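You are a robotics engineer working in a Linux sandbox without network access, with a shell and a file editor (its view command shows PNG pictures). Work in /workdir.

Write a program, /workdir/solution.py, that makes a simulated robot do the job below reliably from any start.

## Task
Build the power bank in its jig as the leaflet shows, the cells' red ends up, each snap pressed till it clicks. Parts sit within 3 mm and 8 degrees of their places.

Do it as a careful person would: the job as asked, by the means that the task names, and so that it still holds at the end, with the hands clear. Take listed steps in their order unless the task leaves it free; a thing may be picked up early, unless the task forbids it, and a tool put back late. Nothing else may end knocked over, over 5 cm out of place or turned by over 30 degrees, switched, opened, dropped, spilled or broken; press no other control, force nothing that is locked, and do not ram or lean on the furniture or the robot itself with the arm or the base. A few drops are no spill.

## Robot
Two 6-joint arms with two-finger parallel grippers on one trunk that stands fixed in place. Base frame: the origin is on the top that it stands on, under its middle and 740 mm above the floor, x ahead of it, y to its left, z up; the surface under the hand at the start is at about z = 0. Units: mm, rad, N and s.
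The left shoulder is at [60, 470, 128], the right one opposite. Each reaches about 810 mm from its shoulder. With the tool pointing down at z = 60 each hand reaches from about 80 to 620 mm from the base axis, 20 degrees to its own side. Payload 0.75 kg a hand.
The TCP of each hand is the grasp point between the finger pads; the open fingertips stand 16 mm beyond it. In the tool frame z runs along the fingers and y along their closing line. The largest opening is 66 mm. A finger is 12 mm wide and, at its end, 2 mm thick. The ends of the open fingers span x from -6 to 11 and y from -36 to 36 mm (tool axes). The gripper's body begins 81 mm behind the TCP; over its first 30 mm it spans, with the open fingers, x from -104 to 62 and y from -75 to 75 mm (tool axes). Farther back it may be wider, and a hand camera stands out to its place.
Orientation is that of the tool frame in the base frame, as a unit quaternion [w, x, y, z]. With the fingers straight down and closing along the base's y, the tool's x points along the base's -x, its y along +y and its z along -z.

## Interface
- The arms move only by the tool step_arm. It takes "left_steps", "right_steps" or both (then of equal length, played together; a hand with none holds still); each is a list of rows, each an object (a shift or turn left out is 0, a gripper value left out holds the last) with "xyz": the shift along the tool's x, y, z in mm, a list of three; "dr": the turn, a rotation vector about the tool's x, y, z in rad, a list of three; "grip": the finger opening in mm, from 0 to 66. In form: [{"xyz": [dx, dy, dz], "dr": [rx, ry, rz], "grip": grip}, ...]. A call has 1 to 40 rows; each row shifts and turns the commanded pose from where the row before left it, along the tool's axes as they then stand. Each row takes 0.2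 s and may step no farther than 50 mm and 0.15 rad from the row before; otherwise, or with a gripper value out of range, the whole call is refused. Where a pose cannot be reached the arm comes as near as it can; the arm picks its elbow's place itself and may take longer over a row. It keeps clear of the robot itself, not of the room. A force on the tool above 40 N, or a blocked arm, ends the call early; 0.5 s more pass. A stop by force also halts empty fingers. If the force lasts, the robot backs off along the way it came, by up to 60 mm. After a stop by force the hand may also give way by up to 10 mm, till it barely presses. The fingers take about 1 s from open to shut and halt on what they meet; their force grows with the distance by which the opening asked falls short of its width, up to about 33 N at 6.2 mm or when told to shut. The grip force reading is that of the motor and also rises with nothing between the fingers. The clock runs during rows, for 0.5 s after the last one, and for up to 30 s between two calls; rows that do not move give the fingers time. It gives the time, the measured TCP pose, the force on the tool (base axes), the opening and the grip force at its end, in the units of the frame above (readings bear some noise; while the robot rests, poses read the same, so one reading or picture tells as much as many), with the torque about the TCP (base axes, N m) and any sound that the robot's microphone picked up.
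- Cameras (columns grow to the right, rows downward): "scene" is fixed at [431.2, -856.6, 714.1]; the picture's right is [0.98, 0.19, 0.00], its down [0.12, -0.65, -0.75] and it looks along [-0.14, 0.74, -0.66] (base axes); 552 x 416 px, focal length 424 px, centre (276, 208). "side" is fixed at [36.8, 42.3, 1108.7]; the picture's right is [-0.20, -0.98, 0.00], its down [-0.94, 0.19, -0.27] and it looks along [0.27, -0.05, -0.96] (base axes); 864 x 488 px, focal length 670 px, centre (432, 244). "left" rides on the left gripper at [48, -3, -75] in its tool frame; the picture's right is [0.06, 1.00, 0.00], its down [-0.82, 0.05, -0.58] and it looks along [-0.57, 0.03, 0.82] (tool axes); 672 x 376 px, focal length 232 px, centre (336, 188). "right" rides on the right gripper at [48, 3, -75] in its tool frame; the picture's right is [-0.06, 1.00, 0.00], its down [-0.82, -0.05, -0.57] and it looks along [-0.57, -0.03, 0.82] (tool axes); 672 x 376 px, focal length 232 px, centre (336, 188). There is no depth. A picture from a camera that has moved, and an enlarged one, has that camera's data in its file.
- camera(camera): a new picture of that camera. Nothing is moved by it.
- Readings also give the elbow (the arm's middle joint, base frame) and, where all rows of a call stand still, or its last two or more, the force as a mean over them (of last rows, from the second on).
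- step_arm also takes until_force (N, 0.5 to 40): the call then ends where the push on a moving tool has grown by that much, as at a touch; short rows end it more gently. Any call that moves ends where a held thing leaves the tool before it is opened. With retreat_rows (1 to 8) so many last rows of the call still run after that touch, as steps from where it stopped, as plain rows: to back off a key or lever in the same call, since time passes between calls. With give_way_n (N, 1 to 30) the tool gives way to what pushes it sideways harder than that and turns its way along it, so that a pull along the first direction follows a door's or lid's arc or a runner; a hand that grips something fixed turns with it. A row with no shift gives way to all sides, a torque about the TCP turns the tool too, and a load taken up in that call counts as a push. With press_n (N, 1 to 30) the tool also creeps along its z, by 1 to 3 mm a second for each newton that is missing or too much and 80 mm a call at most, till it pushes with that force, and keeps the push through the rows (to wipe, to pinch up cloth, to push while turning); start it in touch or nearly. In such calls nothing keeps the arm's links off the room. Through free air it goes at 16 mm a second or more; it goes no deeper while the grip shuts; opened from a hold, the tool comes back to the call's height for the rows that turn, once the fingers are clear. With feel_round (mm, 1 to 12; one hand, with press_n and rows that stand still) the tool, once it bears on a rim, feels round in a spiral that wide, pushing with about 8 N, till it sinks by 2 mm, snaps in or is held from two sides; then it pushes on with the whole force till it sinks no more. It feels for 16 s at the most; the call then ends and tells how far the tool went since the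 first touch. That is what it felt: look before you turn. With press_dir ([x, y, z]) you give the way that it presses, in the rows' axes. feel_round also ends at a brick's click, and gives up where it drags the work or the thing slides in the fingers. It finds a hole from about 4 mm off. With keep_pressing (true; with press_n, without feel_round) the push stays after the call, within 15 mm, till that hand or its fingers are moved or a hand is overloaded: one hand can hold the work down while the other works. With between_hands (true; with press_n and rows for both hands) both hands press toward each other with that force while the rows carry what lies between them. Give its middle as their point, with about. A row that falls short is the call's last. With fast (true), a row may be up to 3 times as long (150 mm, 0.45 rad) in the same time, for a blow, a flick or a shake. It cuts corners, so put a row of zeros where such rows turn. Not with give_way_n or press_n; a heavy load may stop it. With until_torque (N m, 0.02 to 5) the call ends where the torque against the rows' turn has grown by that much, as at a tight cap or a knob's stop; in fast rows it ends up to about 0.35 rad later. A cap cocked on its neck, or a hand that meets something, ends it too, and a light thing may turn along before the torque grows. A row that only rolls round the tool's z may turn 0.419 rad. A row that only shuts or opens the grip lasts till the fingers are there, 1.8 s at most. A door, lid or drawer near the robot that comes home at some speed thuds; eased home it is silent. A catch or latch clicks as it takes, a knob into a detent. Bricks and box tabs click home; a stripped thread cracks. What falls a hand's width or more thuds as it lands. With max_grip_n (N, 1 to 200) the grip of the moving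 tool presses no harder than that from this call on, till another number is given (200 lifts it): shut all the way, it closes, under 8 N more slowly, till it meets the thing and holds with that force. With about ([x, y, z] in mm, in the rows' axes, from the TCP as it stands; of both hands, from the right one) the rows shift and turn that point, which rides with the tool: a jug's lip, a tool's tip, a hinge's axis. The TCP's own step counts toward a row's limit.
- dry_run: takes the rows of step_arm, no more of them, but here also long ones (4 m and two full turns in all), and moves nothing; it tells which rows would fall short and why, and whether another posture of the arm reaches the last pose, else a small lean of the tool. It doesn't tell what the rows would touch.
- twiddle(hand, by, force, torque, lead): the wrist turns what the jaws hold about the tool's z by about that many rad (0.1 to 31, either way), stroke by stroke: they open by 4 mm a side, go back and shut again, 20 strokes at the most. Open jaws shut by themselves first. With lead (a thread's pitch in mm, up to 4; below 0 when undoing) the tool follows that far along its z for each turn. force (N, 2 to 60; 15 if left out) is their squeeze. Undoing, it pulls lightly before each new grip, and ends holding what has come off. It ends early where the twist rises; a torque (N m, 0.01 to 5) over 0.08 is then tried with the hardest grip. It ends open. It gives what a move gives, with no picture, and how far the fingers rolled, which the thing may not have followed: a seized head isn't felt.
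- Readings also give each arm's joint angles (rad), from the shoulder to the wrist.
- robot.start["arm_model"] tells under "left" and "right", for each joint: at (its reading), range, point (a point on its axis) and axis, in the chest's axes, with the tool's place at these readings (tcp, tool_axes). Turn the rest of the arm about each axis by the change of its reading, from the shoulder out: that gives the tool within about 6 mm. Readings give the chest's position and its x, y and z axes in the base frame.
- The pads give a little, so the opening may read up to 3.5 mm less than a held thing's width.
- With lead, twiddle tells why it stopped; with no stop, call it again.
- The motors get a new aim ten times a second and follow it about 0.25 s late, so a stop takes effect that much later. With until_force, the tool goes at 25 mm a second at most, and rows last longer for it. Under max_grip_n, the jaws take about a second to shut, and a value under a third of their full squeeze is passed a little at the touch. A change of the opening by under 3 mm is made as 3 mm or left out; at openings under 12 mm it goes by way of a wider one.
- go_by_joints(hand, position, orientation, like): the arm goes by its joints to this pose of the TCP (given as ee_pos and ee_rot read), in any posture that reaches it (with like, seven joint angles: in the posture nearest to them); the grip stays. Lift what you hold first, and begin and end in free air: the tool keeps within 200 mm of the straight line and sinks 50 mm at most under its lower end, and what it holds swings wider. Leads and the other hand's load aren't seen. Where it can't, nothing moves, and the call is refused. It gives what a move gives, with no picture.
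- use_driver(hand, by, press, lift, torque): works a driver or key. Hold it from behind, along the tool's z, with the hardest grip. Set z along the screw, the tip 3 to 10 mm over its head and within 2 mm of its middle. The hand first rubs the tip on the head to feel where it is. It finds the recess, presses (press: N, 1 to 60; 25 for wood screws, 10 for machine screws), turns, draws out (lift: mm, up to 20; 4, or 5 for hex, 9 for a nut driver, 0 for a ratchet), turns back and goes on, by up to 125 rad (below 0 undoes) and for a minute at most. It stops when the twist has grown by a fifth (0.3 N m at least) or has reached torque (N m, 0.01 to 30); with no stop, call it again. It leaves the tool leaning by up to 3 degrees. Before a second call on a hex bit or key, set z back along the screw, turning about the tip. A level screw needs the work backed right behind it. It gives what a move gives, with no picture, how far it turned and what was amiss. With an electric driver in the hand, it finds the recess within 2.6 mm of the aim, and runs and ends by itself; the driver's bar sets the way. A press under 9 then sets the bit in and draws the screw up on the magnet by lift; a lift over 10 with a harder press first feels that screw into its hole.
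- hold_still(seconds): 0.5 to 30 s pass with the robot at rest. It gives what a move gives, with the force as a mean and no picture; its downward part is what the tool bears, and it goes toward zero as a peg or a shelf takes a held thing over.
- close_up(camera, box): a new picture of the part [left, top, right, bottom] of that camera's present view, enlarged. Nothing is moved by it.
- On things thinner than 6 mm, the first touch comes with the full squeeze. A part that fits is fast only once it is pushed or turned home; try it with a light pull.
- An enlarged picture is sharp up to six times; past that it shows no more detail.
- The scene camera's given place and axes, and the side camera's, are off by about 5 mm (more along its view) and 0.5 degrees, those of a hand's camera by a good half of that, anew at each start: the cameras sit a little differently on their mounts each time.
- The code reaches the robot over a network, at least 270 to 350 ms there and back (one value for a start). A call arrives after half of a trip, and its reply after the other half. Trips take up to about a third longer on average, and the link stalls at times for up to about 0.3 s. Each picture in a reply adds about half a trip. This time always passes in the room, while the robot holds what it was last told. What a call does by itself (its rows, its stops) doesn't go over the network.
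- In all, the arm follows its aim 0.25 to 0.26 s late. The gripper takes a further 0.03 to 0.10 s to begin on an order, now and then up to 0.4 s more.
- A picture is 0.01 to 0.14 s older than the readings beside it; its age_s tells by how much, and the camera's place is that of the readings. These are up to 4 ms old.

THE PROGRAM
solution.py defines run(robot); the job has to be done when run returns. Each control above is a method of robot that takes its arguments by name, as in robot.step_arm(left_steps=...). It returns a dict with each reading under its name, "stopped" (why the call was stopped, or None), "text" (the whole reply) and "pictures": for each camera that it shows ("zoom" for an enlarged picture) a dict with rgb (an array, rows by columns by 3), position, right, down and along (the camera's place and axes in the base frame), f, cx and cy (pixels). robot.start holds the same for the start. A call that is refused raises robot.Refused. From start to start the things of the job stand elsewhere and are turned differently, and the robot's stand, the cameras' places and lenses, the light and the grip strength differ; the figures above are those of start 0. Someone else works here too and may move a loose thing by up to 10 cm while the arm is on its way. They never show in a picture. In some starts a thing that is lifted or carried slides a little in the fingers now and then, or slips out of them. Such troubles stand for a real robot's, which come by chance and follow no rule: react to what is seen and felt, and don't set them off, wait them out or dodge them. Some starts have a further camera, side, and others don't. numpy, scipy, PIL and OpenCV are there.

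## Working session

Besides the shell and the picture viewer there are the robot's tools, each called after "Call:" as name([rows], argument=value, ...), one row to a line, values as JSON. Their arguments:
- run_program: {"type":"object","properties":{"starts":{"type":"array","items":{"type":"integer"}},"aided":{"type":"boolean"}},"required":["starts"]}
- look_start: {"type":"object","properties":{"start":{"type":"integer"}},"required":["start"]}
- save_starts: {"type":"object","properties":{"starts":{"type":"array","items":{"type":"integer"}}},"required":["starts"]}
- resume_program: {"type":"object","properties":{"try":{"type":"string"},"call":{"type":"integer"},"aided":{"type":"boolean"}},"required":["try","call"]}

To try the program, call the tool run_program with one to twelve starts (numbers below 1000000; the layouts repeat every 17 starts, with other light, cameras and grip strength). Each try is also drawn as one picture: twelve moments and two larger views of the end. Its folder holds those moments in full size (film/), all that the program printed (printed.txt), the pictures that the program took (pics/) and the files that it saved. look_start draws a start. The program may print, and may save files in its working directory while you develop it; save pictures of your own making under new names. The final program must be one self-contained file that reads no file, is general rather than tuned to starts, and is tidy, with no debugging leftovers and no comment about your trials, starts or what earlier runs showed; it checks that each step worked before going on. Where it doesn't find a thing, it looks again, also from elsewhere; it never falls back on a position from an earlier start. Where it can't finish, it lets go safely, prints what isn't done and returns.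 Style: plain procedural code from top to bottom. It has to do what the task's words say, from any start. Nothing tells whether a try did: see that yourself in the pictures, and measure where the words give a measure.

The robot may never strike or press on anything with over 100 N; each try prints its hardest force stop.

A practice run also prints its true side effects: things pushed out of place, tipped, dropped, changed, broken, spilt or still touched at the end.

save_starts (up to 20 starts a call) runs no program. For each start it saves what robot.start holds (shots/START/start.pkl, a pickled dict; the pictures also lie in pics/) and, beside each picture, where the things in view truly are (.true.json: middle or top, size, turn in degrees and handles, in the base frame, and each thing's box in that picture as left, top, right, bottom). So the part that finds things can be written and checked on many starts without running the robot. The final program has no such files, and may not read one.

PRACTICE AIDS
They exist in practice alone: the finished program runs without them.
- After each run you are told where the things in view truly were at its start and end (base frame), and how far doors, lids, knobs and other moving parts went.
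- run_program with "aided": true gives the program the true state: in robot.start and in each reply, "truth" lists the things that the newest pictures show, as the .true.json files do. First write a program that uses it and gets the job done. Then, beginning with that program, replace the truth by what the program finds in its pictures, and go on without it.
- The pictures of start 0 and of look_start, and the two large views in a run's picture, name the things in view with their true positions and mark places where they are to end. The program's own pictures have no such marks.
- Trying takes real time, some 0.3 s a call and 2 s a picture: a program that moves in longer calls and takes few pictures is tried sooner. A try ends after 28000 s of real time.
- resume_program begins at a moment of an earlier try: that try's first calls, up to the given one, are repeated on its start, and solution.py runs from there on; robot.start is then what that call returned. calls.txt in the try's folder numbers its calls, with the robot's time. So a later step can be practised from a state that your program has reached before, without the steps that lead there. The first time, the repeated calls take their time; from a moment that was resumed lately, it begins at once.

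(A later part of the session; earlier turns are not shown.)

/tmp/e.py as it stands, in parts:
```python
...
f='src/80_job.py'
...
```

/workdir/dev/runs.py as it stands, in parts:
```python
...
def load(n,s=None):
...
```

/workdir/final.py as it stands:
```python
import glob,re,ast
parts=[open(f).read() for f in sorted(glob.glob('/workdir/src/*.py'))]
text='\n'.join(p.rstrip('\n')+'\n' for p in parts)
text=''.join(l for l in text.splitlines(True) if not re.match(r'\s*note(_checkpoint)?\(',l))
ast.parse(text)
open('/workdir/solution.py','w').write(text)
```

Call:
run_program(starts=[103,104,105,106,107,108,109,110,111,112,113,114])

```text
start 103: the program ran to its end; ended at 1202 s after 666 calls; force stops 0; side effects: none; picture: runs/029_start103/film.png
truly, at the start (base frame, mm): round cell middle [127.0, 125.0, 33.0], turned -135.0 degrees; round cell middle [137.0, 182.0, 33.0], turned -147.0 degrees; round cell middle [336.0, 215.0, 33.0], turned -125.0 degrees; round cell middle [336.0, -88.0, 33.0], turned -24.0 degrees; round cell middle [461.0, 52.0, 33.0], turned -91.0 degrees; round cell middle [354.0, 25.0, 33.0], turned 5.0 degrees; round cell middle [485.0, -33.0, 33.0], turned -51.0 degrees; round cell middle [436.0, -34.0, 33.0], turned 117.0 degrees; lower cell spacer middle [351.0, 343.0, 13.0], turned 6.0 degrees; upper cell spacer middle [432.0, 180.0, 11.0], turned 141.0 degrees; contact plate middle [310.0, -294.0, 14.0], turned -89.0 degrees; charging circuit middle [343.0, -156.0, 11.0], turned 20.0 degrees; charge display middle [236.0, -264.0, 18.0], turned -89.0 degrees; torch emitter middle [237.0, -314.0, 18.0], turned -89.0 degrees; blue sleeve middle [418.0, -257.0, 28.0], turned -174.0 degrees; top cap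 middle [141.0, -114.0, 8.0], turned -59.0 degrees
truly, at the end (base frame, mm): round cell middle [255.0, -131.0, 42.0], turned -135.0 degrees; round cell middle [276.0, -88.0, 42.0], turned -136.0 degrees; round cell middle [276.0, -109.0, 42.0], turned -162.0 degrees; round cell middle [255.0, -67.0, 42.0], turned -25.0 degrees; round cell middle [276.0, -131.0, 42.0], turned -119.0 degrees; round cell middle [255.0, -110.0, 42.0], turned 23.0 degrees; round cell middle [276.0, -67.0, 42.0], turned -88.0 degrees; round cell middle [255.0, -88.0, 42.0], turned 156.0 degrees; lower cell spacer middle [265.0, -99.0, 23.0], turned -90.0 degrees; upper cell spacer middle [265.0, -99.0, 74.0], turned 90.0 degrees; contact plate middle [265.0, -99.0, 80.0], turned -89.0 degrees; charging circuit middle [265.0, -99.0, 89.0], turned -89.0 degrees; charge display middle [272.0, -111.0, 89.0], turned -90.0 degrees; torch emitter middle [253.0, -118.0, 89.0], turned -30.0 degrees; blue sleeve middle [265.0, -99.0, 58.0], turned -90.0 degrees; top cap middle [265.0, -99.0, 102.0], turned -90.0 degrees
The power bank is built.

start 104: the program ran to its end; ended at 1403 s after 802 calls; force stops 0; side effects: none; picture: runs/029_start104/film.png
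truly, at the start (base frame, mm): round cell middle [244.0, 45.0, 33.0], turned -40.0 degrees; round cell middle [407.0, 110.0, 33.0], turned 161.0 degrees; round cell middle [189.0, 157.0, 33.0], turned 120.0 degrees; round cell middle [230.0, -46.0, 9.0], turned 91.0 degrees; round cell middle [423.0, 41.0, 33.0], turned -30.0 degrees; round cell middle [391.0, -55.0, 33.0], turned 5.0 degrees; round cell middle [512.0, 23.0, 33.0], turned 2.0 degrees; round cell middle [396.0, 239.0, 33.0], turned -127.0 degrees; lower cell spacer middle [483.0, -61.0, 13.0], turned -164.0 degrees; upper cell spacer middle [385.0, 413.0, 11.0], turned 125.0 degrees; contact plate middle [287.0, -161.0, 14.0], turned -58.0 degrees; charging circuit middle [255.0, -331.0, 14.0], turned -38.0 degrees; charge display middle [208.0, -173.0, 18.0], turned -58.0 degrees; torch emitter middle [234.0, -216.0, 18.0], turned -58.0 degrees; blue sleeve middle [546.0, -258.0, 28.0], turned -65.0 degrees; top cap middle [350.0, -262.0, 14.0], turned -58.0 degrees
truly, at the end (base frame, mm): round cell middle [304.0, -32.0, 42.0], turned -25.0 degrees; round cell middle [325.0, 32.0, 42.0], turned -163.0 degrees; round cell middle [304.0, 32.0, 42.0], turned 134.0 degrees; round cell middle [325.0, -32.0, 42.0], turned -73.0 degrees; round cell middle [325.0, 10.0, 42.0], turned -33.0 degrees; round cell middle [304.0, -11.0, 42.0], turned 42.0 degrees; round cell middle [325.0, -11.0, 42.0], turned -6.0 degrees; round cell middle [304.0, 10.0, 42.0], turned -170.0 degrees; lower cell spacer middle [315.0, 0.0, 23.0], turned -90.0 degrees; upper cell spacer middle [315.0, 0.0, 74.0], turned 90.0 degrees; contact plate middle [315.0, -1.0, 80.0], turned -90.0 degrees; charging circuit middle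 [315.0, -1.0, 89.0], turned -88.0 degrees; charge display middle [323.0, -14.0, 89.0], turned -88.0 degrees; blue sleeve middle [314.0, 0.0, 58.0], turned -90.0 degrees; top cap middle [314.0, 0.0, 102.0], turned -90.0 degrees; power knob middle [314.0, -36.0, 112.0], turned -42.0 degrees
The power bank is built.

start 105: the program ran to its end; ended at 1069 s after 624 calls; force stops 0; side effects: none; picture: runs/029_start105/film.png
truly, at the start (base frame, mm): round cell middle [74.0, -43.0, 33.0], turned -25.0 degrees; round cell middle [285.0, 246.0, 33.0], turned -76.0 degrees; round cell middle [343.0, 215.0, 33.0], turned 156.0 degrees; round cell middle [410.0, 284.0, 33.0], turned -147.0 degrees; round cell middle [342.0, 146.0, 33.0], turned -58.0 degrees; round cell middle [75.0, 280.0, 33.0], turned -18.0 degrees; round cell middle [86.0, 150.0, 33.0], turned 118.0 degrees; round cell middle [107.0, -123.0, 33.0], turned 145.0 degrees; lower cell spacer middle [325.0, -37.0, 13.0], turned 105.0 degrees; upper cell spacer middle [300.0, 371.0, 11.0], turned 117.0 degrees; contact plate middle [266.0, -216.0, 14.0], turned -90.0 degrees; charging circuit middle [125.0, -200.0, 8.0], turned 29.0 degrees; charge display middle [192.0, -184.0, 18.0], turned -90.0 degrees; torch emitter middle [192.0, -234.0, 18.0], turned -90.0 degrees; blue sleeve middle [413.0, -410.0, 28.0], turned 31.0 degrees; top cap middle [361.0, -160.0, 8.0], turned -101.0 degrees
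truly, at the end (base frame, mm): round cell middle [204.0, -38.0, 42.0], turned 45.0 degrees; round cell middle [225.0, -38.0, 42.0], turned -79.0 degrees; round cell middle [225.0, -81.0, 42.0], turned 129.0 degrees; round cell middle [204.0, -81.0, 42.0], turned 146.0 degrees; round cell middle [225.0, -60.0, 42.0], turned -84.0 degrees; round cell middle [225.0, -17.0, 42.0], turned 40.0 degrees; round cell middle [204.0, -59.0, 42.0], turned 107.0 degrees; round cell middle [204.0, -17.0, 42.0], turned 134.0 degrees; lower cell spacer middle [214.0, -49.0, 23.0], turned 90.0 degrees; upper cell spacer middle [214.0, -49.0, 74.0], turned 90.0 degrees; contact plate middle [214.0, -48.0, 80.0], turned -89.0 degrees; charging circuit middle [214.0, -48.0, 89.0], turned -89.0 degrees; charge display middle [222.0, -61.0, 89.0], turned -90.0 degrees; torch emitter middle [203.0, -67.0, 89.0], turned -118.0 degrees; blue sleeve middle [214.0, -49.0, 58.0], turned 90.0 degrees; top cap middle [214.0, -49.0, 102.0], turned -90.0 degrees
The power bank is built.

start 106: the program ran to its end; ended at 1197 s after 674 calls; force stops 0; side effects: none; picture: runs/029_start106/film.png
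truly, at the start (base frame, mm): round cell middle [533.0, 247.0, 33.0], turned 94.0 degrees; round cell middle [536.0, 142.0, 33.0], turned 83.0 degrees; round cell middle [515.0, 49.0, 33.0], turned 69.0 degrees; round cell middle [227.0, 65.0, 33.0], turned -158.0 degrees; round cell middle [397.0, 401.0, 33.0], turned 155.0 degrees; round cell middle [469.0, 46.0, 33.0], turned -148.0 degrees; round cell middle [198.0, 415.0, 33.0], turned -167.0 degrees; round cell middle [168.0, 118.0, 33.0], turned -162.0 degrees; lower cell spacer middle [487.0, -46.0, 13.0], turned 72.0 degrees; upper cell spacer middle [456.0, 299.0, 11.0], turned -5.0 degrees; contact plate middle [352.0, -144.0, 14.0], turned -86.0 degrees; charging circuit middle [401.0, 53.0, 8.0], turned 100.0 degrees; charge display middle [275.0, -118.0, 18.0], turned -86.0 degrees; torch emitter middle [279.0, -167.0, 18.0], turned -86.0 degrees; blue sleeve middle [503.0, -224.0, 28.0], turned 6.0 degrees; top cap middle [188.0, -254.0, 8.0], turned -109.0 degrees
truly, at the end (base frame, mm): round cell middle [303.0, 17.0, 42.0], turned 36.0 degrees; round cell middle [325.0, 61.0, 42.0], turned 38.0 degrees; round cell middle [326.0, 18.0, 42.0], turned 62.0 degrees; round cell middle [304.0, 82.0, 42.0], turned -144.0 degrees; round cell middle [304.0, 39.0, 42.0], turned 78.0 degrees; round cell middle [325.0, 39.0, 42.0], turned -165.0 degrees; round cell middle [325.0, 82.0, 42.0], turned -97.0 degrees; round cell middle [304.0, 60.0, 42.0], turned 170.0 degrees; lower cell spacer middle [315.0, 50.0, 23.0], turned 90.0 degrees; upper cell spacer middle [314.0, 50.0, 74.0], turned -90.0 degrees; contact plate middle [315.0, 50.0, 80.0], turned -90.0 degrees; charging circuit middle [315.0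, 50.0, 89.0], turned -90.0 degrees; charge display middle [322.0, 37.0, 89.0], turned -89.0 degrees; torch emitter middle [303.0, 31.0, 89.0], turned -106.0 degrees; blue sleeve middle [314.0, 49.0, 58.0], turned -90.0 degrees; top cap middle [314.0, 49.0, 102.0], turned -90.0 degrees
The power bank is built.

start 107: the program ran to its end; ended at 1219 s after 673 calls; force stops 0; side effects: none; picture: runs/029_start107/film.png
truly, at the start (base frame, mm): round cell middle [131.0, 100.0, 33.0], turned 77.0 degrees; round cell middle [478.0, 208.0, 33.0], turned -104.0 degrees; round cell middle [355.0, 58.0, 33.0], turned -66.0 degrees; round cell middle [131.0, 237.0, 33.0], turned 117.0 degrees; round cell middle [487.0, 20.0, 33.0], turned -18.0 degrees; round cell middle [159.0, -64.0, 33.0], turned -159.0 degrees; round cell middle [199.0, 8.0, 33.0], turned 142.0 degrees; round cell middle [417.0, -1.0, 33.0], turned 174.0 degrees; lower cell spacer middle [457.0, 99.0, 13.0], turned 93.0 degrees; upper cell spacer middle [393.0, 342.0, 11.0], turned 102.0 degrees; contact plate middle [284.0, -223.0, 14.0], turned -116.0 degrees; charging circuit middle [115.0, -270.0, 8.0], turned -129.0 degrees; charge display middle [231.0, -163.0, 18.0], turned -116.0 degrees; torch emitter middle [209.0, -208.0, 18.0], turned -116.0 degrees; blue sleeve middle [442.0, -359.0, 28.0], turned 136.0 degrees; top cap middle [449.0, -126.0, 8.0], turned 34.0 degrees
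truly, at the end (base frame, mm): round cell middle [305.0, -61.0, 42.0], turned 79.0 degrees; round cell middle [325.0, -40.0, 42.0], turned -108.0 degrees; round cell middle [326.0, -61.0, 42.0], turned -84.0 degrees; round cell middle [325.0, -18.0, 42.0], turned 164.0 degrees; round cell middle [326.0, -82.0, 42.0], turned -34.0 degrees; round cell middle [304.0, -18.0, 42.0], turned -179.0 degrees; round cell middle [304.0, -40.0, 42.0], turned 163.0 degrees; round cell middle [305.0, -82.0, 42.0], turned -146.0 degrees; lower cell spacer middle [315.0, -50.0, 23.0], turned -89.0 degrees; upper cell spacer middle [315.0, -50.0, 74.0], turned 91.0 degrees; contact plate middle [316.0, -50.0, 80.0], turned -89.0 degrees; charging circuit middle [316.0, -50.0, 89.0], turned -89.0 degrees; charge display middle [323.0, -62.0, 89.0], turned -89.0 degrees; torch emitter middle [304.0, -69.0, 89.0], turned -120.0 degrees; blue sleeve middle [315.0, -50.0, 58.0], turned -89.0 degrees; top cap middle [315.0, -50.0, 102.0], turned -89.0 degrees
The power bank is built.

start 108: the program ran to its end; ended at 1210 s after 691 calls; force stops 0; side effects: none; picture: runs/029_start108/film.png
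truly, at the start (base frame, mm): round cell middle [192.0, 27.0, 33.0], turned -38.0 degrees; round cell middle [391.0, -55.0, 33.0], turned 104.0 degrees; round cell middle [227.0, 151.0, 33.0], turned 27.0 degrees; round cell middle [123.0, 10.0, 33.0], turned 61.0 degrees; round cell middle [391.0, 72.0, 33.0], turned 80.0 degrees; round cell middle [223.0, -57.0, 33.0], turned 105.0 degrees; round cell middle [476.0, -56.0, 33.0], turned -179.0 degrees; round cell middle [231.0, -124.0, 33.0], turned -88.0 degrees; lower cell spacer middle [464.0, 61.0, 13.0], turned -78.0 degrees; upper cell spacer middle [498.0, 279.0, 11.0], turned -97.0 degrees; contact plate middle [274.0, -247.0, 14.0], turned -81.0 degrees; charging circuit middle [289.0, -379.0, 20.0], turned 124.0 degrees; charge display middle [196.0, -226.0, 18.0], turned -81.0 degrees; torch emitter middle [203.0, -276.0, 18.0], turned -81.0 degrees; blue sleeve middle [464.0, -347.0, 28.0], turned -110.0 degrees; top cap middle [430.0, -195.0, 8.0], turned -117.0 degrees
truly, at the end (base frame, mm): round cell middle [305.0, -39.0, 42.0], turned -28.0 degrees; round cell middle [326.0, -17.0, 42.0], turned 56.0 degrees; round cell middle [326.0, -61.0, 42.0], turned 37.0 degrees; round cell middle [305.0, -82.0, 42.0], turned 59.0 degrees; round cell middle [326.0, -82.0, 42.0], turned 49.0 degrees; round cell middle [305.0, -61.0, 42.0], turned 124.0 degrees; round cell middle [326.0, -39.0, 42.0], turned -172.0 degrees; round cell middle [305.0, -18.0, 42.0], turned -93.0 degrees; lower cell spacer middle [316.0, -50.0, 23.0], turned -90.0 degrees; upper cell spacer middle [316.0, -50.0, 74.0], turned -90.0 degrees; contact plate middle [316.0, -50.0, 80.0], turned -90.0 degrees; charging circuit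 middle [316.0, -50.0, 89.0], turned -90.0 degrees; charge display middle [323.0, -63.0, 89.0], turned -90.0 degrees; torch emitter middle [304.0, -69.0, 89.0], turned -30.0 degrees; blue sleeve middle [316.0, -50.0, 58.0], turned 90.0 degrees; top cap middle [315.0, -50.0, 102.0], turned -90.0 degrees
The power bank is built.

start 109: the program ran to its end; ended at 1287 s after 729 calls; force stops 0; side effects: none; picture: runs/029_start109/film.png
truly, at the start (base frame, mm): round cell middle [127.0, -28.0, 33.0], turned -121.0 degrees; round cell middle [384.0, 223.0, 33.0], turned 32.0 degrees; round cell middle [344.0, 114.0, 33.0], turned -27.0 degrees; round cell middle [319.0, -1.0, 33.0], turned 102.0 degrees; round cell middle [133.0, 52.0, 33.0], turned -170.0 degrees; round cell middle [362.0, -51.0, 33.0], turned -128.0 degrees; round cell middle [314.0, 206.0, 33.0], turned -79.0 degrees; round cell middle [403.0, -15.0, 33.0], turned -174.0 degrees; lower cell spacer middle [80.0, 163.0, 13.0], turned -9.0 degrees; upper cell spacer middle [19.0, 317.0, 11.0], turned 92.0 degrees; contact plate middle [266.0, -216.0, 14.0], turned -90.0 degrees; charging circuit middle [373.0, -193.0, 8.0], turned -44.0 degrees; charge display middle [192.0, -184.0, 18.0], turned -90.0 degrees; blue sleeve middle [429.0, -420.0, 28.0], turned -141.0 degrees; top cap middle [65.0, -302.0, 8.0], turned -34.0 degrees; power knob middle [192.0, -279.0, 16.0], turned -90.0 degrees
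truly, at the end (base frame, mm): round cell middle [205.0, -17.0, 42.0], turned -135.0 degrees; round cell middle [226.0, -39.0, 42.0], turned -12.0 degrees; round cell middle [227.0, -82.0, 42.0], turned -46.0 degrees; round cell middle [205.0, -82.0, 42.0], turned 121.0 degrees; round cell middle [205.0, -39.0, 42.0], turned -154.0 degrees; round cell middle [205.0, -60.0, 42.0], turned -88.0 degrees; round cell middle [227.0, -17.0, 42.0], turned -70.0 degrees; round cell middle [227.0, -61.0, 42.0], turned 169.0 degrees; lower cell spacer middle [216.0, -50.0, 23.0], turned -90.0 degrees; upper cell spacer middle [216.0, -50.0, 74.0], turned -90.0 degrees; contact plate middle [216.0, -49.0, 80.0], turned -90.0 degrees; charging circuit middle [216.0, -49.0, 89.0], turned -90.0 degrees; charge display middle [223.0, -62.0, 89.0], turned -90.0 degrees; blue sleeve middle [216.0, -49.0, 58.0], turned 90.0 degrees; top cap middle [216.0, -49.0, 102.0], turned -90.0 degrees; power knob middle [216.0, -85.0, 112.0], turned -108.0 degrees
The power bank is built.

start 110: the program ran to its end; ended at 1236 s after 697 calls; force stops 0; side effects: none; picture: runs/029_start110/film.png
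truly, at the start (base frame, mm): round cell middle [63.0, 92.0, 33.0], turned 79.0 degrees; round cell middle [157.0, -70.0, 33.0], turned 67.0 degrees; round cell middle [92.0, -24.0, 33.0], turned -12.0 degrees; round cell middle [367.0, -88.0, 33.0], turned -42.0 degrees; round cell middle [466.0, 108.0, 33.0], turned 28.0 degrees; round cell middle [387.0, 7.0, 33.0], turned -155.0 degrees; round cell middle [108.0, 238.0, 33.0], turned 170.0 degrees; round cell middle [399.0, 185.0, 33.0], turned 124.0 degrees; lower cell spacer middle [488.0, 324.0, 13.0], turned -18.0 degrees; upper cell spacer middle [392.0, 242.0, 11.0], turned 176.0 degrees; contact plate middle [299.0, -227.0, 14.0], turned -91.0 degrees; charging circuit middle [139.0, -193.0, 8.0], turned 48.0 degrees; charge display middle [225.0, -195.0, 18.0], turned -91.0 degrees; blue sleeve middle [421.0, -204.0, 28.0], turned -151.0 degrees; top cap middle [387.0, -487.0, 8.0], turned 63.0 degrees; power knob middle [224.0, -289.0, 16.0], turned -91.0 degrees
truly, at the end (base frame, mm): round cell middle [275.0, -18.0, 42.0], turned 129.0 degrees; round cell middle [253.0, -40.0, 42.0], turned 79.0 degrees; round cell middle [254.0, -18.0, 42.0], turned -54.0 degrees; round cell middle [254.0, -61.0, 42.0], turned -1.0 degrees; round cell middle [275.0, -83.0, 42.0], turned -15.0 degrees; round cell middle [254.0, -82.0, 42.0], turned -112.0 degrees; round cell middle [275.0, -39.0, 42.0], turned 167.0 degrees; round cell middle [275.0, -61.0, 42.0], turned 101.0 degrees; lower cell spacer middle [265.0, -50.0, 23.0], turned -90.0 degrees; upper cell spacer middle [264.0, -50.0, 74.0], turned 90.0 degrees; contact plate middle [265.0, -50.0, 80.0], turned -90.0 degrees; charging circuit middle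 [265.0, -50.0, 89.0], turned -90.0 degrees; charge display middle [272.0, -63.0, 89.0], turned -89.0 degrees; blue sleeve middle [264.0, -50.0, 58.0], turned 90.0 degrees; top cap middle [264.0, -50.0, 102.0], turned -90.0 degrees; power knob middle [264.0, -86.0, 112.0], turned -116.0 degrees
The power bank is built.

start 111: the program ran to its end; ended at 1256 s after 690 calls; force stops 0; side effects: none; picture: runs/029_start111/film.png
truly, at the start (base frame, mm): round cell middle [149.0, 271.0, 33.0], turned -28.0 degrees; round cell middle [384.0, 64.0, 33.0], turned 59.0 degrees; round cell middle [297.0, 108.0, 9.0], turned 178.0 degrees; round cell middle [419.0, 166.0, 33.0], turned 156.0 degrees; round cell middle [280.0, 411.0, 33.0], turned -13.0 degrees; round cell middle [158.0, 137.0, 33.0], turned -64.0 degrees; round cell middle [360.0, 142.0, 33.0], turned 61.0 degrees; round cell middle [126.0, -25.0, 33.0], turned 138.0 degrees; lower cell spacer middle [450.0, -8.0, 13.0], turned 86.0 degrees; upper cell spacer middle [408.0, 256.0, 11.0], turned 128.0 degrees; contact plate middle [316.0, -166.0, 14.0], turned -90.0 degrees; charging circuit middle [407.0, -132.0, 8.0], turned -44.0 degrees; charge display middle [242.0, -135.0, 18.0], turned -90.0 degrees; torch emitter middle [242.0, -185.0, 18.0], turned -90.0 degrees; blue sleeve middle [434.0, -405.0, 28.0], turned -144.0 degrees; top cap middle [172.0, -311.0, 11.0], turned 146.0 degrees
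truly, at the end (base frame, mm): round cell middle [254.0, 31.0, 42.0], turned -20.0 degrees; round cell middle [275.0, 31.0, 42.0], turned -55.0 degrees; round cell middle [276.0, -33.0, 42.0], turned -73.0 degrees; round cell middle [275.0, 10.0, 42.0], turned 157.0 degrees; round cell middle [254.0, -33.0, 42.0], turned -84.0 degrees; round cell middle [254.0, 10.0, 42.0], turned -87.0 degrees; round cell middle [275.0, -12.0, 42.0], turned 83.0 degrees; round cell middle [254.0, -12.0, 42.0], turned 146.0 degrees; lower cell spacer middle [265.0, -1.0, 23.0], turned 90.0 degrees; upper cell spacer middle [264.0, -1.0, 74.0], turned 91.0 degrees; contact plate middle [264.0, -2.0, 80.0], turned -89.0 degrees; charging circuit middle [264.0, -2.0, 89.0], turned -88.0 degrees; charge display middle [271.0, -14.0, 89.0], turned -88.0 degrees; torch emitter middle [252.0, -21.0, 89.0], turned -122.0 degrees; blue sleeve middle [264.0, -1.0, 58.0], turned -90.0 degrees; top cap middle [264.0, -1.0, 102.0], turned -90.0 degrees
The power bank is built.

start 112: the program ran to its end; ended at 1162 s after 691 calls; force stops 0; side effects: none; picture: runs/029_start112/film.png
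truly, at the start (base frame, mm): round cell middle [406.0, 206.0, 33.0], turned -15.0 degrees; round cell middle [472.0, -111.0, 33.0], turned 77.0 degrees; round cell middle [401.0, 386.0, 33.0], turned -58.0 degrees; round cell middle [396.0, 319.0, 33.0], turned -88.0 degrees; round cell middle [282.0, 71.0, 33.0], turned 102.0 degrees; round cell middle [397.0, 107.0, 33.0], turned -31.0 degrees; round cell middle [406.0, 40.0, 33.0], turned -85.0 degrees; round cell middle [213.0, 4.0, 33.0], turned 31.0 degrees; lower cell spacer middle [495.0, 16.0, 13.0], turned 33.0 degrees; upper cell spacer middle [508.0, 252.0, 11.0], turned -72.0 degrees; contact plate middle [375.0, -260.0, 14.0], turned -91.0 degrees; charging circuit middle [226.0, -161.0, 8.0], turned 123.0 degrees; charge display middle [301.0, -228.0, 18.0], turned -91.0 degrees; torch emitter middle [301.0, -278.0, 18.0], turned -91.0 degrees; blue sleeve middle [495.0, -244.0, 28.0], turned -5.0 degrees; top cap middle [88.0, -246.0, 8.0], turned -122.0 degrees
truly, at the end (base frame, mm): round cell middle [325.0, -19.0, 42.0], turned -33.0 degrees; round cell middle [325.0, -83.0, 42.0], turned -96.0 degrees; round cell middle [325.0, -40.0, 42.0], turned -129.0 degrees; round cell middle [304.0, -62.0, 42.0], turned 138.0 degrees; round cell middle [325.0, -62.0, 42.0], turned -43.0 degrees; round cell middle [304.0, -83.0, 42.0], turned -66.0 degrees; round cell middle [304.0, -19.0, 42.0], turned 17.0 degrees; lower cell spacer middle [315.0, -51.0, 23.0], turned 90.0 degrees; upper cell spacer middle [315.0, -51.0, 74.0], turned -90.0 degrees; contact plate middle [315.0, -51.0, 80.0], turned -90.0 degrees; charging circuit middle [315.0, -51.0, 89.0], turned -90.0 degrees; charge display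 middle [322.0, -64.0, 89.0], turned -90.0 degrees; torch emitter middle [303.0, -70.0, 89.0], turned -28.0 degrees; blue sleeve middle [314.0, -51.0, 58.0], turned -90.0 degrees; top cap middle [314.0, -51.0, 102.0], turned -90.0 degrees; power knob middle [314.0, -87.0, 112.0], turned -48.0 degrees
The power bank is built.

start 113: the program ran to its end; ended at 1280 s after 702 calls; force stops 0; side effects: none; picture: runs/029_start113/film.png
truly, at the start (base frame, mm): round cell middle [471.0, 179.0, 33.0], turned -72.0 degrees; round cell middle [498.0, 291.0, 33.0], turned 148.0 degrees; round cell middle [372.0, 59.0, 33.0], turned -104.0 degrees; round cell middle [420.0, 7.0, 33.0], turned -123.0 degrees; round cell middle [468.0, -118.0, 33.0], turned -168.0 degrees; round cell middle [409.0, -106.0, 33.0], turned 21.0 degrees; round cell middle [384.0, 158.0, 33.0], turned -40.0 degrees; round cell middle [169.0, -148.0, 33.0], turned -28.0 degrees; lower cell spacer middle [140.0, 208.0, 13.0], turned -12.0 degrees; upper cell spacer middle [438.0, 380.0, 11.0], turned 98.0 degrees; contact plate middle [366.0, -216.0, 14.0], turned -90.0 degrees; charging circuit middle [204.0, -373.0, 8.0], turned -66.0 degrees; charge display middle [292.0, -184.0, 18.0], turned -90.0 degrees; torch emitter middle [292.0, -234.0, 18.0], turned -90.0 degrees; blue sleeve middle [509.0, -312.0, 28.0], turned -13.0 degrees; top cap middle [320.0, -477.0, 8.0], turned 40.0 degrees
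truly, at the end (base frame, mm): round cell middle [325.0, -39.0, 42.0], turned -96.0 degrees; round cell middle [325.0, -82.0, 42.0], turned 109.0 degrees; round cell middle [325.0, -60.0, 42.0], turned -122.0 degrees; round cell middle [304.0, -82.0, 42.0], turned -76.0 degrees; round cell middle [304.0, -60.0, 42.0], turned -120.0 degrees; round cell middle [304.0, -39.0, 42.0], turned 64.0 degrees; round cell middle [325.0, -17.0, 42.0], turned -33.0 degrees; round cell middle [304.0, -17.0, 42.0], turned -39.0 degrees; lower cell spacer middle [315.0, -49.0, 23.0], turned -90.0 degrees; upper cell spacer middle [315.0, -50.0, 74.0], turned 90.0 degrees; contact plate middle [314.0, -50.0, 80.0], turned -90.0 degrees; charging circuit middle [314.0, -50.0, 89.0], turned -90.0 degrees; charge display middle [321.0, -63.0, 89.0], turned -91.0 degrees; torch emitter middle [302.0, -69.0, 89.0], turned -155.0 degrees; blue sleeve middle [314.0, -49.0, 58.0], turned -90.0 degrees; top cap middle [314.0, -49.0, 102.0], turned -90.0 degrees
The power bank is built.

start 114: the program ran to its end; ended at 1195 s after 685 calls; force stops 0; side effects: none; picture: runs/029_start114/film.png
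truly, at the start (base frame, mm): round cell middle [190.0, 362.0, 33.0], turned -103.0 degrees; round cell middle [191.0, 143.0, 33.0], turned 18.0 degrees; round cell middle [178.0, -142.0, 33.0], turned 51.0 degrees; round cell middle [213.0, -72.0, 33.0], turned 121.0 degrees; round cell middle [482.0, -26.0, 33.0], turned -127.0 degrees; round cell middle [215.0, 104.0, 33.0], turned -155.0 degrees; round cell middle [403.0, -39.0, 33.0], turned 29.0 degrees; round cell middle [419.0, -116.0, 33.0], turned -126.0 degrees; lower cell spacer middle [401.0, 371.0, 13.0], turned 54.0 degrees; upper cell spacer middle [437.0, 145.0, 11.0], turned 160.0 degrees; contact plate middle [366.0, -216.0, 14.0], turned -90.0 degrees; charging circuit middle [197.0, -323.0, 8.0], turned -17.0 degrees; charge display middle [292.0, -184.0, 18.0], turned -90.0 degrees; torch emitter middle [292.0, -234.0, 18.0], turned -90.0 degrees; blue sleeve middle [328.0, -479.0, 28.0], turned -153.0 degrees; top cap middle [478.0, -331.0, 8.0], turned -13.0 degrees
truly, at the end (base frame, mm): round cell middle [327.0, -81.0, 42.0], turned 57.0 degrees; round cell middle [326.0, -38.0, 42.0], turned 41.0 degrees; round cell middle [305.0, -18.0, 42.0], turned 39.0 degrees; round cell middle [305.0, -39.0, 42.0], turned 145.0 degrees; round cell middle [327.0, -60.0, 42.0], turned -140.0 degrees; round cell middle [327.0, -17.0, 42.0], turned 147.0 degrees; round cell middle [305.0, -82.0, 42.0], turned 72.0 degrees; round cell middle [305.0, -61.0, 42.0], turned -83.0 degrees; lower cell spacer middle [316.0, -49.0, 23.0], turned -90.0 degrees; upper cell spacer middle [316.0, -50.0, 74.0], turned 90.0 degrees; contact plate middle [317.0, -49.0, 80.0], turned -90.0 degrees; charging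 circuit middle [317.0, -49.0, 89.0], turned -88.0 degrees; charge display middle [324.0, -62.0, 89.0], turned -88.0 degrees; torch emitter middle [305.0, -69.0, 89.0], turned -116.0 degrees; blue sleeve middle [315.0, -50.0, 58.0], turned -90.0 degrees; top cap middle [315.0, -50.0, 102.0], turned -89.0 degrees
The power bank is built.
```

```bash
cd /workdir && cp solution.py solution_029.py && ls runs/029_start103/film runs/029_start103/pics | head -40; ls runs/029_start103/pics | wc -l; ls runs/029_start103/pics | tail -6
```

```text
runs/029_start103/film:
00_0s.png
01_35s.png
02_91s.png
03_141s.png
04_211s.png
05_300s.png
06_371s.png
07_510s.png
08_708s.png
09_873s.png
10_1027s.png
11_1202s.png

runs/029_start103/pics:
000_left.json
000_left.png
000_right.json
000_right.png
000_scene.json
000_scene.png
000_side.json
000_side.png
006_zoom.json
006_zoom.png
009_zoom.json
009_zoom.png
011_zoom.json
011_zoom.png
014_zoom.json
014_zoom.png
016_zoom.json
016_zoom.png
019_zoom.json
019_zoom.png
021_zoom.json
021_zoom.png
025_zoom.json
025_zoom.png
028_zoom.json
446
706_zoom.json
706_zoom.png
715_zoom.json
715_zoom.png
716_zoom.json
716_zoom.png
```

```bash
cd /workdir && du -sh runs; df -h . | tail -1; cat > dev/ends.py <<'E'
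import sys,glob,cv2,numpy as np
tiles=[]
for d in sorted(glob.glob('/workdir/runs/%s_*'%sys.argv[1]),key=lambda d:int(d.split('start')[-1])):
    fs=sorted(glob.glob(d+'/pics/*_zoom.png'),key=lambda f:int(f.split('/')[-1].split('_')[0]))
    im=cv2.resize(cv2.imread(fs[-2]),(400,224),interpolation=cv2.INTER_AREA)
    cv2.putText(im,d.split('start')[-1],(4,16),0,.6,(0,255,255),2); tiles.append(im)
while len(tiles)%3: tiles.append(0*tiles[0])
cv2.imwrite('/workdir/view/a.png',np.vstack([np.hstack(tiles[i:i+3]) for i in range(0,len(tiles),3)]))
E
python3 dev/ends.py 029
```

```text
8.7G	runs
/dev/vda        252G   13G   69G  16% /
```

View /workdir/view/a.png

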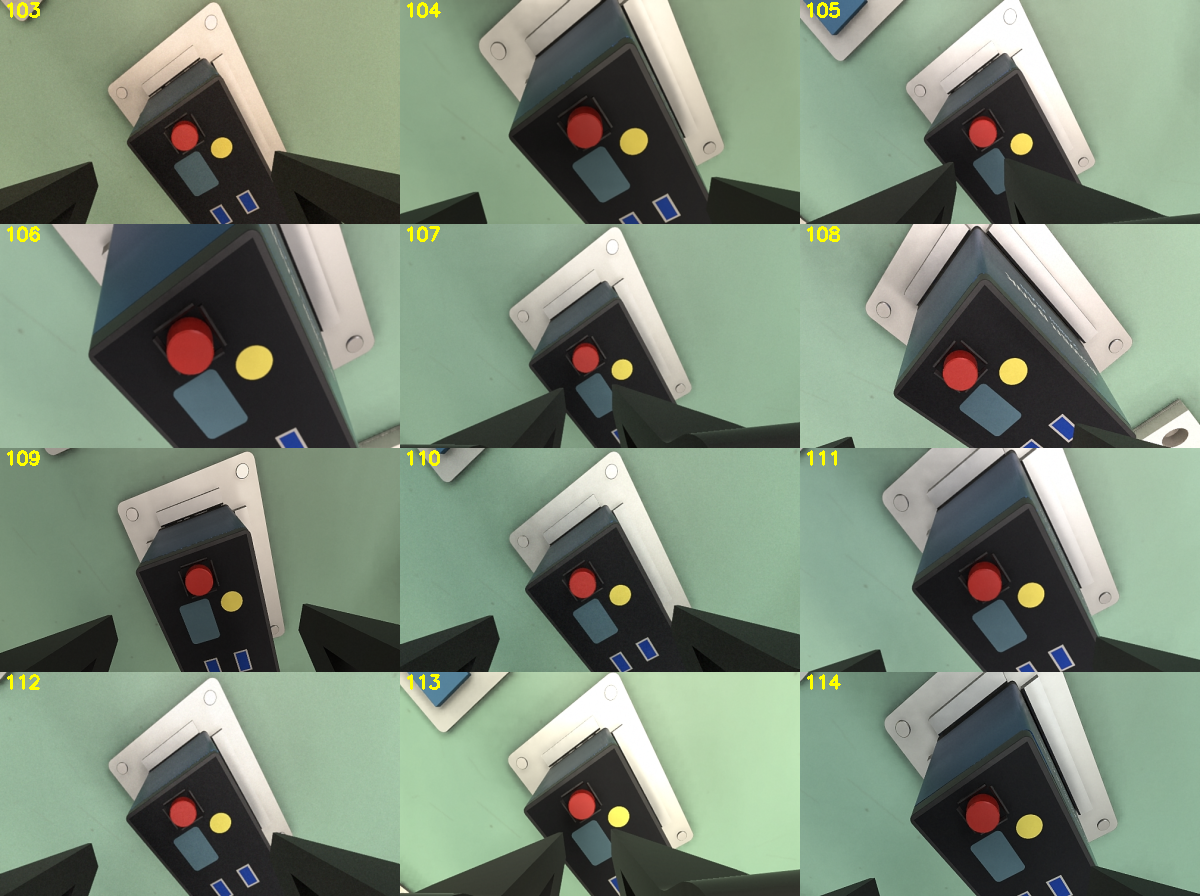

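```bash
cd /workdir && cat > dev/tops.py <<'E'
import sys,glob,cv2,json,numpy as np
tiles=[]
for d in sorted(glob.glob('/workdir/runs/%s_*'%sys.argv[1]),key=lambda d:int(d.split('start')[-1])):
    fs=sorted(glob.glob(d+'/pics/*_zoom.png'),key=lambda f:int(f.split('/')[-1].split('_')[0]))
    js=[json.load(open(f[:-3]+'json')) for f in fs]; f0=js[0]['f']
    def orange(f):
        im=cv2.resize(cv2.imread(f),(168,94)).astype(float); b,g,r=im[...,0],im[...,1],im[...,2]
        return ((r>1.45*g)&(g>1.3*b)&(r>110)).mean()
    k=next(k for k in range(70,len(fs)-1) if orange(fs[k])>.05 and abs(js[k-1]['f']-f0)<15 and abs(js[k-2]['f']-f0)<15)
    im=cv2.resize(cv2.imread(fs[k-1]),(400,224),interpolation=cv2.INTER_AREA)
    cv2.putText(im,d.split('start')[-1],(4,16),0,.6,(0,255,255),2); tiles.append(im)
while len(tiles)%3: tiles.append(0*tiles[0])
cv2.imwrite('/workdir/view/a.png',np.vstack([np.hstack(tiles[i:i+3]) for i in range(0,len(tiles),3)]))
E
python3 dev/tops.py 029
```

```text
(no output)
```

View /workdir/view/a.png

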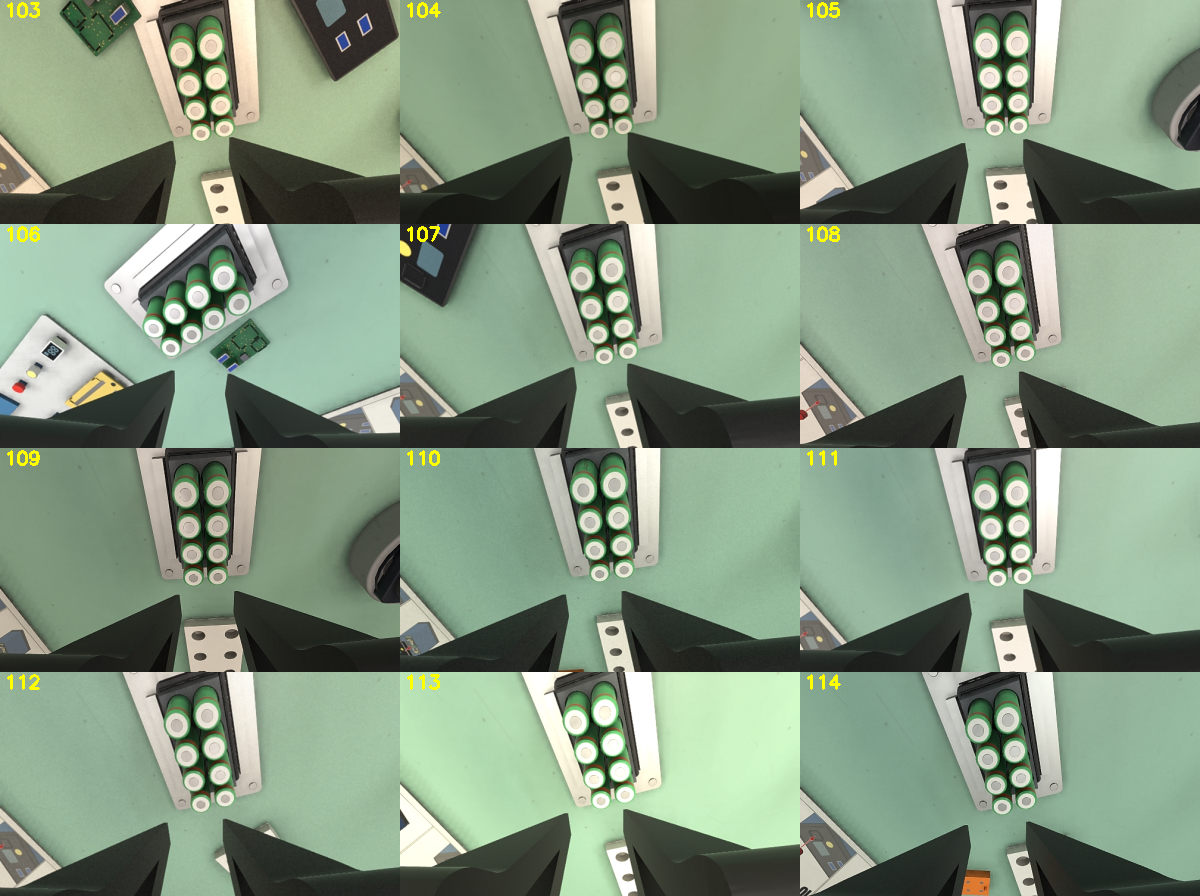

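```bash
cd /workdir && awk '$1>=375 && $1<=412' runs/028_start100/notes.txt | cut -c1-150; echo; awk '$1>=560 && $1<=590' runs/028_start93/notes.txt | cut -c1-150
```

```text
377 held contact plate 0.86 248.23 [ 0.1  0.  -0.1  0.1  0.  -0.1] 3.35 #98
378 base 0.66 282.56 [-0.2  0.1  0.1  0.1  0.1  0.1] [ 0.2 -0.1 -0.1 -0.1 -0.1 -0.1] #99
383 over [-0.1 -0.1  3.4] [1.3, 3.8, 0.2]
384 sunk [ 0.2 -0.3 -3.4] [0.1, 0.3, 3.4] None
385 down [ 0.  -0.   0.8] [-1.8, -0.8, 4.3]
385 pressed [ 0.  -0.   0.8] 0
388 base 0.92 144.53 [-0.3  0.7 -0.3  0.1  0.3 -0. ] [ 0.  0.  0.  0. -0. -0.] #100
389 seated 0.89 [ 0.7  0.4 -0.3  0.3 -0.6  0.1] #101
390 === checkpoint step 11 call 390 t 680.80 cpu 70
390 SETBACK there is no way to move the charging circuit
396 candidate charging circuit 0.67 [ 182.  -206.3    9.1] 1 #102
400 closer charging circuit 0.64 [ 182.1 -205.4    8.9] 0 #103
400 plan charging circuit right 19.98 seat [22, 23] 0 73
403 sight charging circuit 0.70 0.93 [-0.3  0.4 -1.1 -0.  -0.2 -0.1] #104
403 flips [184.4   2.9   3.6   8.2]
406 sight charging circuit 0.73 0.93 [-0.4 -0.2  0.1 -0.  -0.   0. ] #105
408 gripped 23.80 25 [-0.8 -0.2 -1.3] 32.70
410 held charging circuit 0.92 362.34 [-0.2 -0.   0.2  0.1  0.1  0.1] 11.68 #106
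410 plan charging circuit right 17.88 seat [22] 0 73
412 held charging circuit 0.85 330.08 [ 0.1 -0.   0.1  0.1  0.2 -0. ] 11.53 #107

560   press 11 [ 0.2 -0.5 -2. ] [0.7, 1.4, 14.1] snap None
561 pressed [ 0.8 -0.4 -1.4] 1
564 base 0.09 0.86 [-0.  -1.1  0.1 -0.3 -0.   0.2] [-0.  -0.  -0.   0.   0.  -0.1] #147
565 seated 0.76 [ 1.5  0.5 -3.4  1.2 -1.3 -0.3] #148
566 === checkpoint step 15 call 566 t 996.60 cpu 72
566 SETBACK there is no way to move the top cap
572 candidate top cap 0.69 [ 386.6 -489.3    3.8] 1 #149
576 closer top cap 0.69 [ 385.7 -489.1    5.7] 0 #150
576 plan top cap right 18.27 seat [0, 0] 0 75
579 sight top cap 0.89 0.98 [ 0.4  0.3  1.7 -0.  -0.3 -0.1] #151
579 flips [242.5 118.9 118.9  27.1]
581 sight top cap 0.89 0.98 [-0.2  0.2 -0.4 -0.3  0.1  0.1] #152
584 gripped 55.60 57 [-0.1 -0.3 -0.4] 32.50
586 held top cap 0.96 296.49 [-0.1 -0.1  0.1  0.2 -0.1  0. ] 8.78 #153
586 plan top cap right 16.59 seat [1] 0 75
588 held top cap 0.94 292.51 [ 0.  -0.   0.1 -0.  -0.  -0. ] 8.60 #154
```

```bash
cd /workdir && awk '$1>=600 && $1<=826' runs/028_start97/notes.txt | grep -v "held\|sight" | cut -c1-130
```

```text
604 gripped 55.70 57 [ 0.4 -0.4  0.7] 32.30
606 plan top cap right 17.56 seat [8] 0 74
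614 base 0.50 70.44 [ 0.9  1.5  1.6 -0.2  0.3  0.4] [-0.5  0.3 -0.3 -0.  -0.   0.1] #155
618 base 0.50 67.87 [ 0.3 -0.2  0.4  0.1  0.2  0. ] [-0.6  0.3 -0.5 -0.  -0.  -0. ] #157
620 over [-0.1  0.7  6.9] [-1.8, -3.6, -3.5]
621 sunk [0.8 2.  0.1] [-6.5, -9.3, 5.5] None
622 sunk more [0.9 2.  0. ] [-4.3, -5.5, 7.8] None
626 base 0.50 69.23 [ 0.5 -0.3  0.5 -0.   0.  -0. ] [-0.5  0.2 -0.4 -0.  -0.   0. ] #159
627 over [-0.1 -0.2  5.9] [-0.7, -0.7, -0.7]
628 sunk [0.5 0.4 0.2] [-0.4, -1.4, 7.4] None
629 sunk more [ 0.5  0.4 -0.1] [-2.9, -3.4, 5.7] None
633 base 0.51 69.32 [ 0.5 -0.2  0.4  0.   0.1 -0. ] [-0.6  0.3 -0.4 -0.  -0.   0. ] #161
634 over [-0.   0.2  3.6] [-6.2, -9.7, -1.7]
635 sunk [0.5 0.7 0.4] [-5.5, -9.4, 1.7] None
636 sunk more [0.7 1.2 0.4] [-5.6, -10.7, 1.7] None
640 base 0.52 67.27 [ 0.5 -0.2  0.4  0.1  0.1 -0. ] [-0.6  0.3 -0.4 -0.  -0.  -0. ] #163
644 over [0.7 0.6 5.7] [0.4, 0.5, -0.2]
645 sunk [1.1 0.7 0.2] [-3.0, -4.6, 4.2] None
646 sunk more [1.  0.7 0.2] [-2.2, -4.3, 5.4] None
650 base 0.51 69.41 [ 0.5 -0.3  0.7 -0.  -0.  -0.1] [-0.4  0.2 -0.6 -0.  -0.   0.1] #165
652 over [0.1 0.6 5.5] [-2.3, -1.8, -2.0]
653 sunk [0.8 1.1 0.1] [-2.3, -3.7, 6.8] None
654 sunk more [ 0.7  1.1 -0.2] [-3.8, -5.0, 4.9] None
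655 SETBACK the top cap does not go in
656 plan top cap right 17.67 seat [7] 0 79
664 base 0.75 105.93 [ 0.6  1.1  1.8 -0.3  0.5  0. ] [-0.4 -0.8 -0.5  0.1 -0.   0.5] #167
668 base 0.79 108.96 [0.4 0.2 0.4 0.1 0.1 0. ] [-0.4  0.1 -0.5  0.1 -0.   0.2] #169
668 over [-0.3  0.   5.6] [7.2, 11.2, 1.6]
669 sunk [-0.1  0.4 -1.7] [1.1, 0.5, 8.4] None
670 sunk more [-0.   0.4 -1.9] [1.0, -0.7, 9.8] None
674 base 0.80 109.62 [ 0.5 -0.   0.4  0.  -0.  -0.1] [-0.4  0.1 -0.4  0.  -0.   0.1] #171
678 over [0.1 0.6 6.6] [1.0, 1.6, -0.3]
679 sunk [ 0.2  0.4 -1.7] [-7.1, -8.1, 2.7] None
680 sunk more [ 0.1  0.5 -1.8] [-2.0, -3.1, 7.4] None
684 base 0.80 109.62 [ 0.5 -0.1  0.4 -0.   0.  -0.1] [-0.4  0.1 -0.4  0.  -0.   0.1] #173
687 over [0.5 0.2 5.8] [1.4, 2.5, -0.6]
688 sunk [1.1 0.6 0.3] [-4.3, -6.8, 5.3] None
689 sunk more [1.1 0.7 0.3] [-0.9, -1.9, 8.1] None
693 base 0.80 108.65 [ 0.5 -0.1  0.4 -0.   0.  -0.1] [-0.4  0.1 -0.4  0.  -0.   0.1] #175
695 over [0.  0.4 4.8] [2.5, 4.6, 1.3]
696 sunk [-0.   0.2 -1.7] [-5.8, -7.7, 4.3] None
697 sunk more [ 0.2  0.3 -1.8] [-0.2, 0.7, 10.0] None
701 base 0.80 109.18 [ 0.4 -0.1  0.4 -0.   0.  -0.1] [-0.4  0.1 -0.4  0.1 -0.   0.1] #177
702 over [-0.   0.3  5.7] [-1.2, -1.9, -3.9]
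703 sunk [-0.   0.2 -1.6] [-2.6, -3.3, 6.3] None
704 sunk more [-0.1  0.3 -1.7] [-6.9, -8.1, 5.2] None
705 SETBACK the top cap does not go in
706 plan top cap right 32.43 [ 140. -100.    0.] [6] 0 84
713   press 2 [ 0.   0.  -0.1] [-0.4, 0.6, 13.9] None None
714 set down [-0.9  0.1  1.7] [-2.1, -4.6, 6.8]
716 plan top cap right 18.56 seat [11, 11] 0 84
719 flips [260.4  72.8  74.4  29.8]
725 gripped 55.70 57 [-0.2 -0.1 -1.1] 32.30
727 plan top cap right 17.30 seat [11] 0 84
735 base 0.61 80.89 [ 1.   1.5  1.7 -0.3  0.2  0.3] [-0.4  0.4 -0.5  0.  -0.   0.3] #184
739 base 0.66 92.56 [ 0.3 -0.3  0.4  0.1  0.2  0.1] [-0.5  0.7 -0.6  0.1 -0.  -0. ] #186
742 over [0.5 0.7 4.4] [-2.3, -2.7, -1.4]
743 sunk [ 1.   1.  -0.2] [-0.7, -1.4, 6.7] None
744 sunk more [ 1.2  1.  -0.3] [-2.3, -5.1, 6.4] None
748 base 0.65 94.53 [ 0.4 -0.4  0.5  0.1  0.1  0. ] [-0.5  0.6 -0.6  0.  -0.   0. ] #188
751 over [0.4 0.  2.7] [-0.4, 1.7, -0.1]
752 sunk [ 0.9 -0.2  0.3] [-1.7, -3.9, 6.8] None
753 sunk more [ 0.7 -0.1  0.4] [-2.8, -5.1, 4.5] None
757 base 0.64 95.39 [ 0.3 -0.5  0.5  0.   0.1 -0.2] [-0.4  0.6 -0.5  0.  -0.   0.2] #190
761 over [-0.2  0.1  2.8] [0.1, -0.8, -1.0]
762 sunk [-0.  -0.   0.4] [-0.1, 0.3, 8.1] None
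763 sunk more [0.1 0.1 0.4] [-0.8, -2.5, 6.5] None
767 base 0.64 97.11 [ 0.4 -0.5  0.5  0.   0.1 -0.2] [-0.4  0.6 -0.5  0.  -0.   0.2] #192
770 over [-0.1 -0.4  4.9] [2.6, 3.6, 1.7]
771 sunk [ 0.4 -0.5 -0.9] [-3.8, -6.4, 5.1] None
772 sunk more [ 0.3 -0.6 -1. ] [0.0, -1.6, 7.2] None
776 base 0.64 97.35 [ 0.6 -0.4  0.4  0.  -0.1 -0.2] [-0.5  0.5 -0.5 -0.  -0.   0.2] #194
781 over [0.5 0.4 5.3] [0.4, 0.4, -1.5]
782 sunk [ 0.8 -0.1  0.4] [-2.0, -4.1, 5.0] None
783 sunk more [ 0.7 -0.   0.3] [-1.6, -2.8, 5.2] None
784 SETBACK the top cap does not go in
785 plan top cap right 32.49 [ 140. -100.    0.] [11] 0 90
792   press 2 [ 0.1 -0.  -0. ] [0.1, 2.6, 9.3] None None
793 set down [0.1 0.2 1.8] [0.1, 3.2, 6.8]
795 plan top cap right 18.55 seat [11, 11] 0 90
798 flips [265.1  94.1  94.1  31.7]
804 gripped 55.70 57 [ 0.8 -0.2  1.2] 32.70
806 plan top cap right 17.31 seat [11] 0 91
814 base 0.86 123.60 [ 1.1  1.5  1.2 -0.   0.3  0.3] [-0.3 -1.  -0.6  0.1 -0.   0.6] #201
818 base 0.89 131.07 [ 0.4  0.   0.1 -0.  -0.   0. ] [-0.3 -0.  -0.2  0.  -0.   0. ] #203
818 over [-0.   0.2  5.6] [6.4, 10.0, 0.8]
819 sunk [-0.7 -0.4 -3.7] [-1.2, -1.7, 4.3] None
820 down [-0.1  0.2  1.4] [0.2, -0.5, 11.5]
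821   press 3 [-0.1  0.3 -0. ] [-3.8, -5.3, 5.5] None None
822   press 7 [-0.4 -0.3 -0.2] [-4.9, -4.5, 8.8] None None
823   press 11 [-0.7 -0.5 -0.6] [-2.8, 0.3, 14.0] None None
824   press 15 [-1.  -0.7 -1.5] [0.9, 7.5, 19.9] snap None
825 pressed [-1.  -0.5  0.1] 1
```

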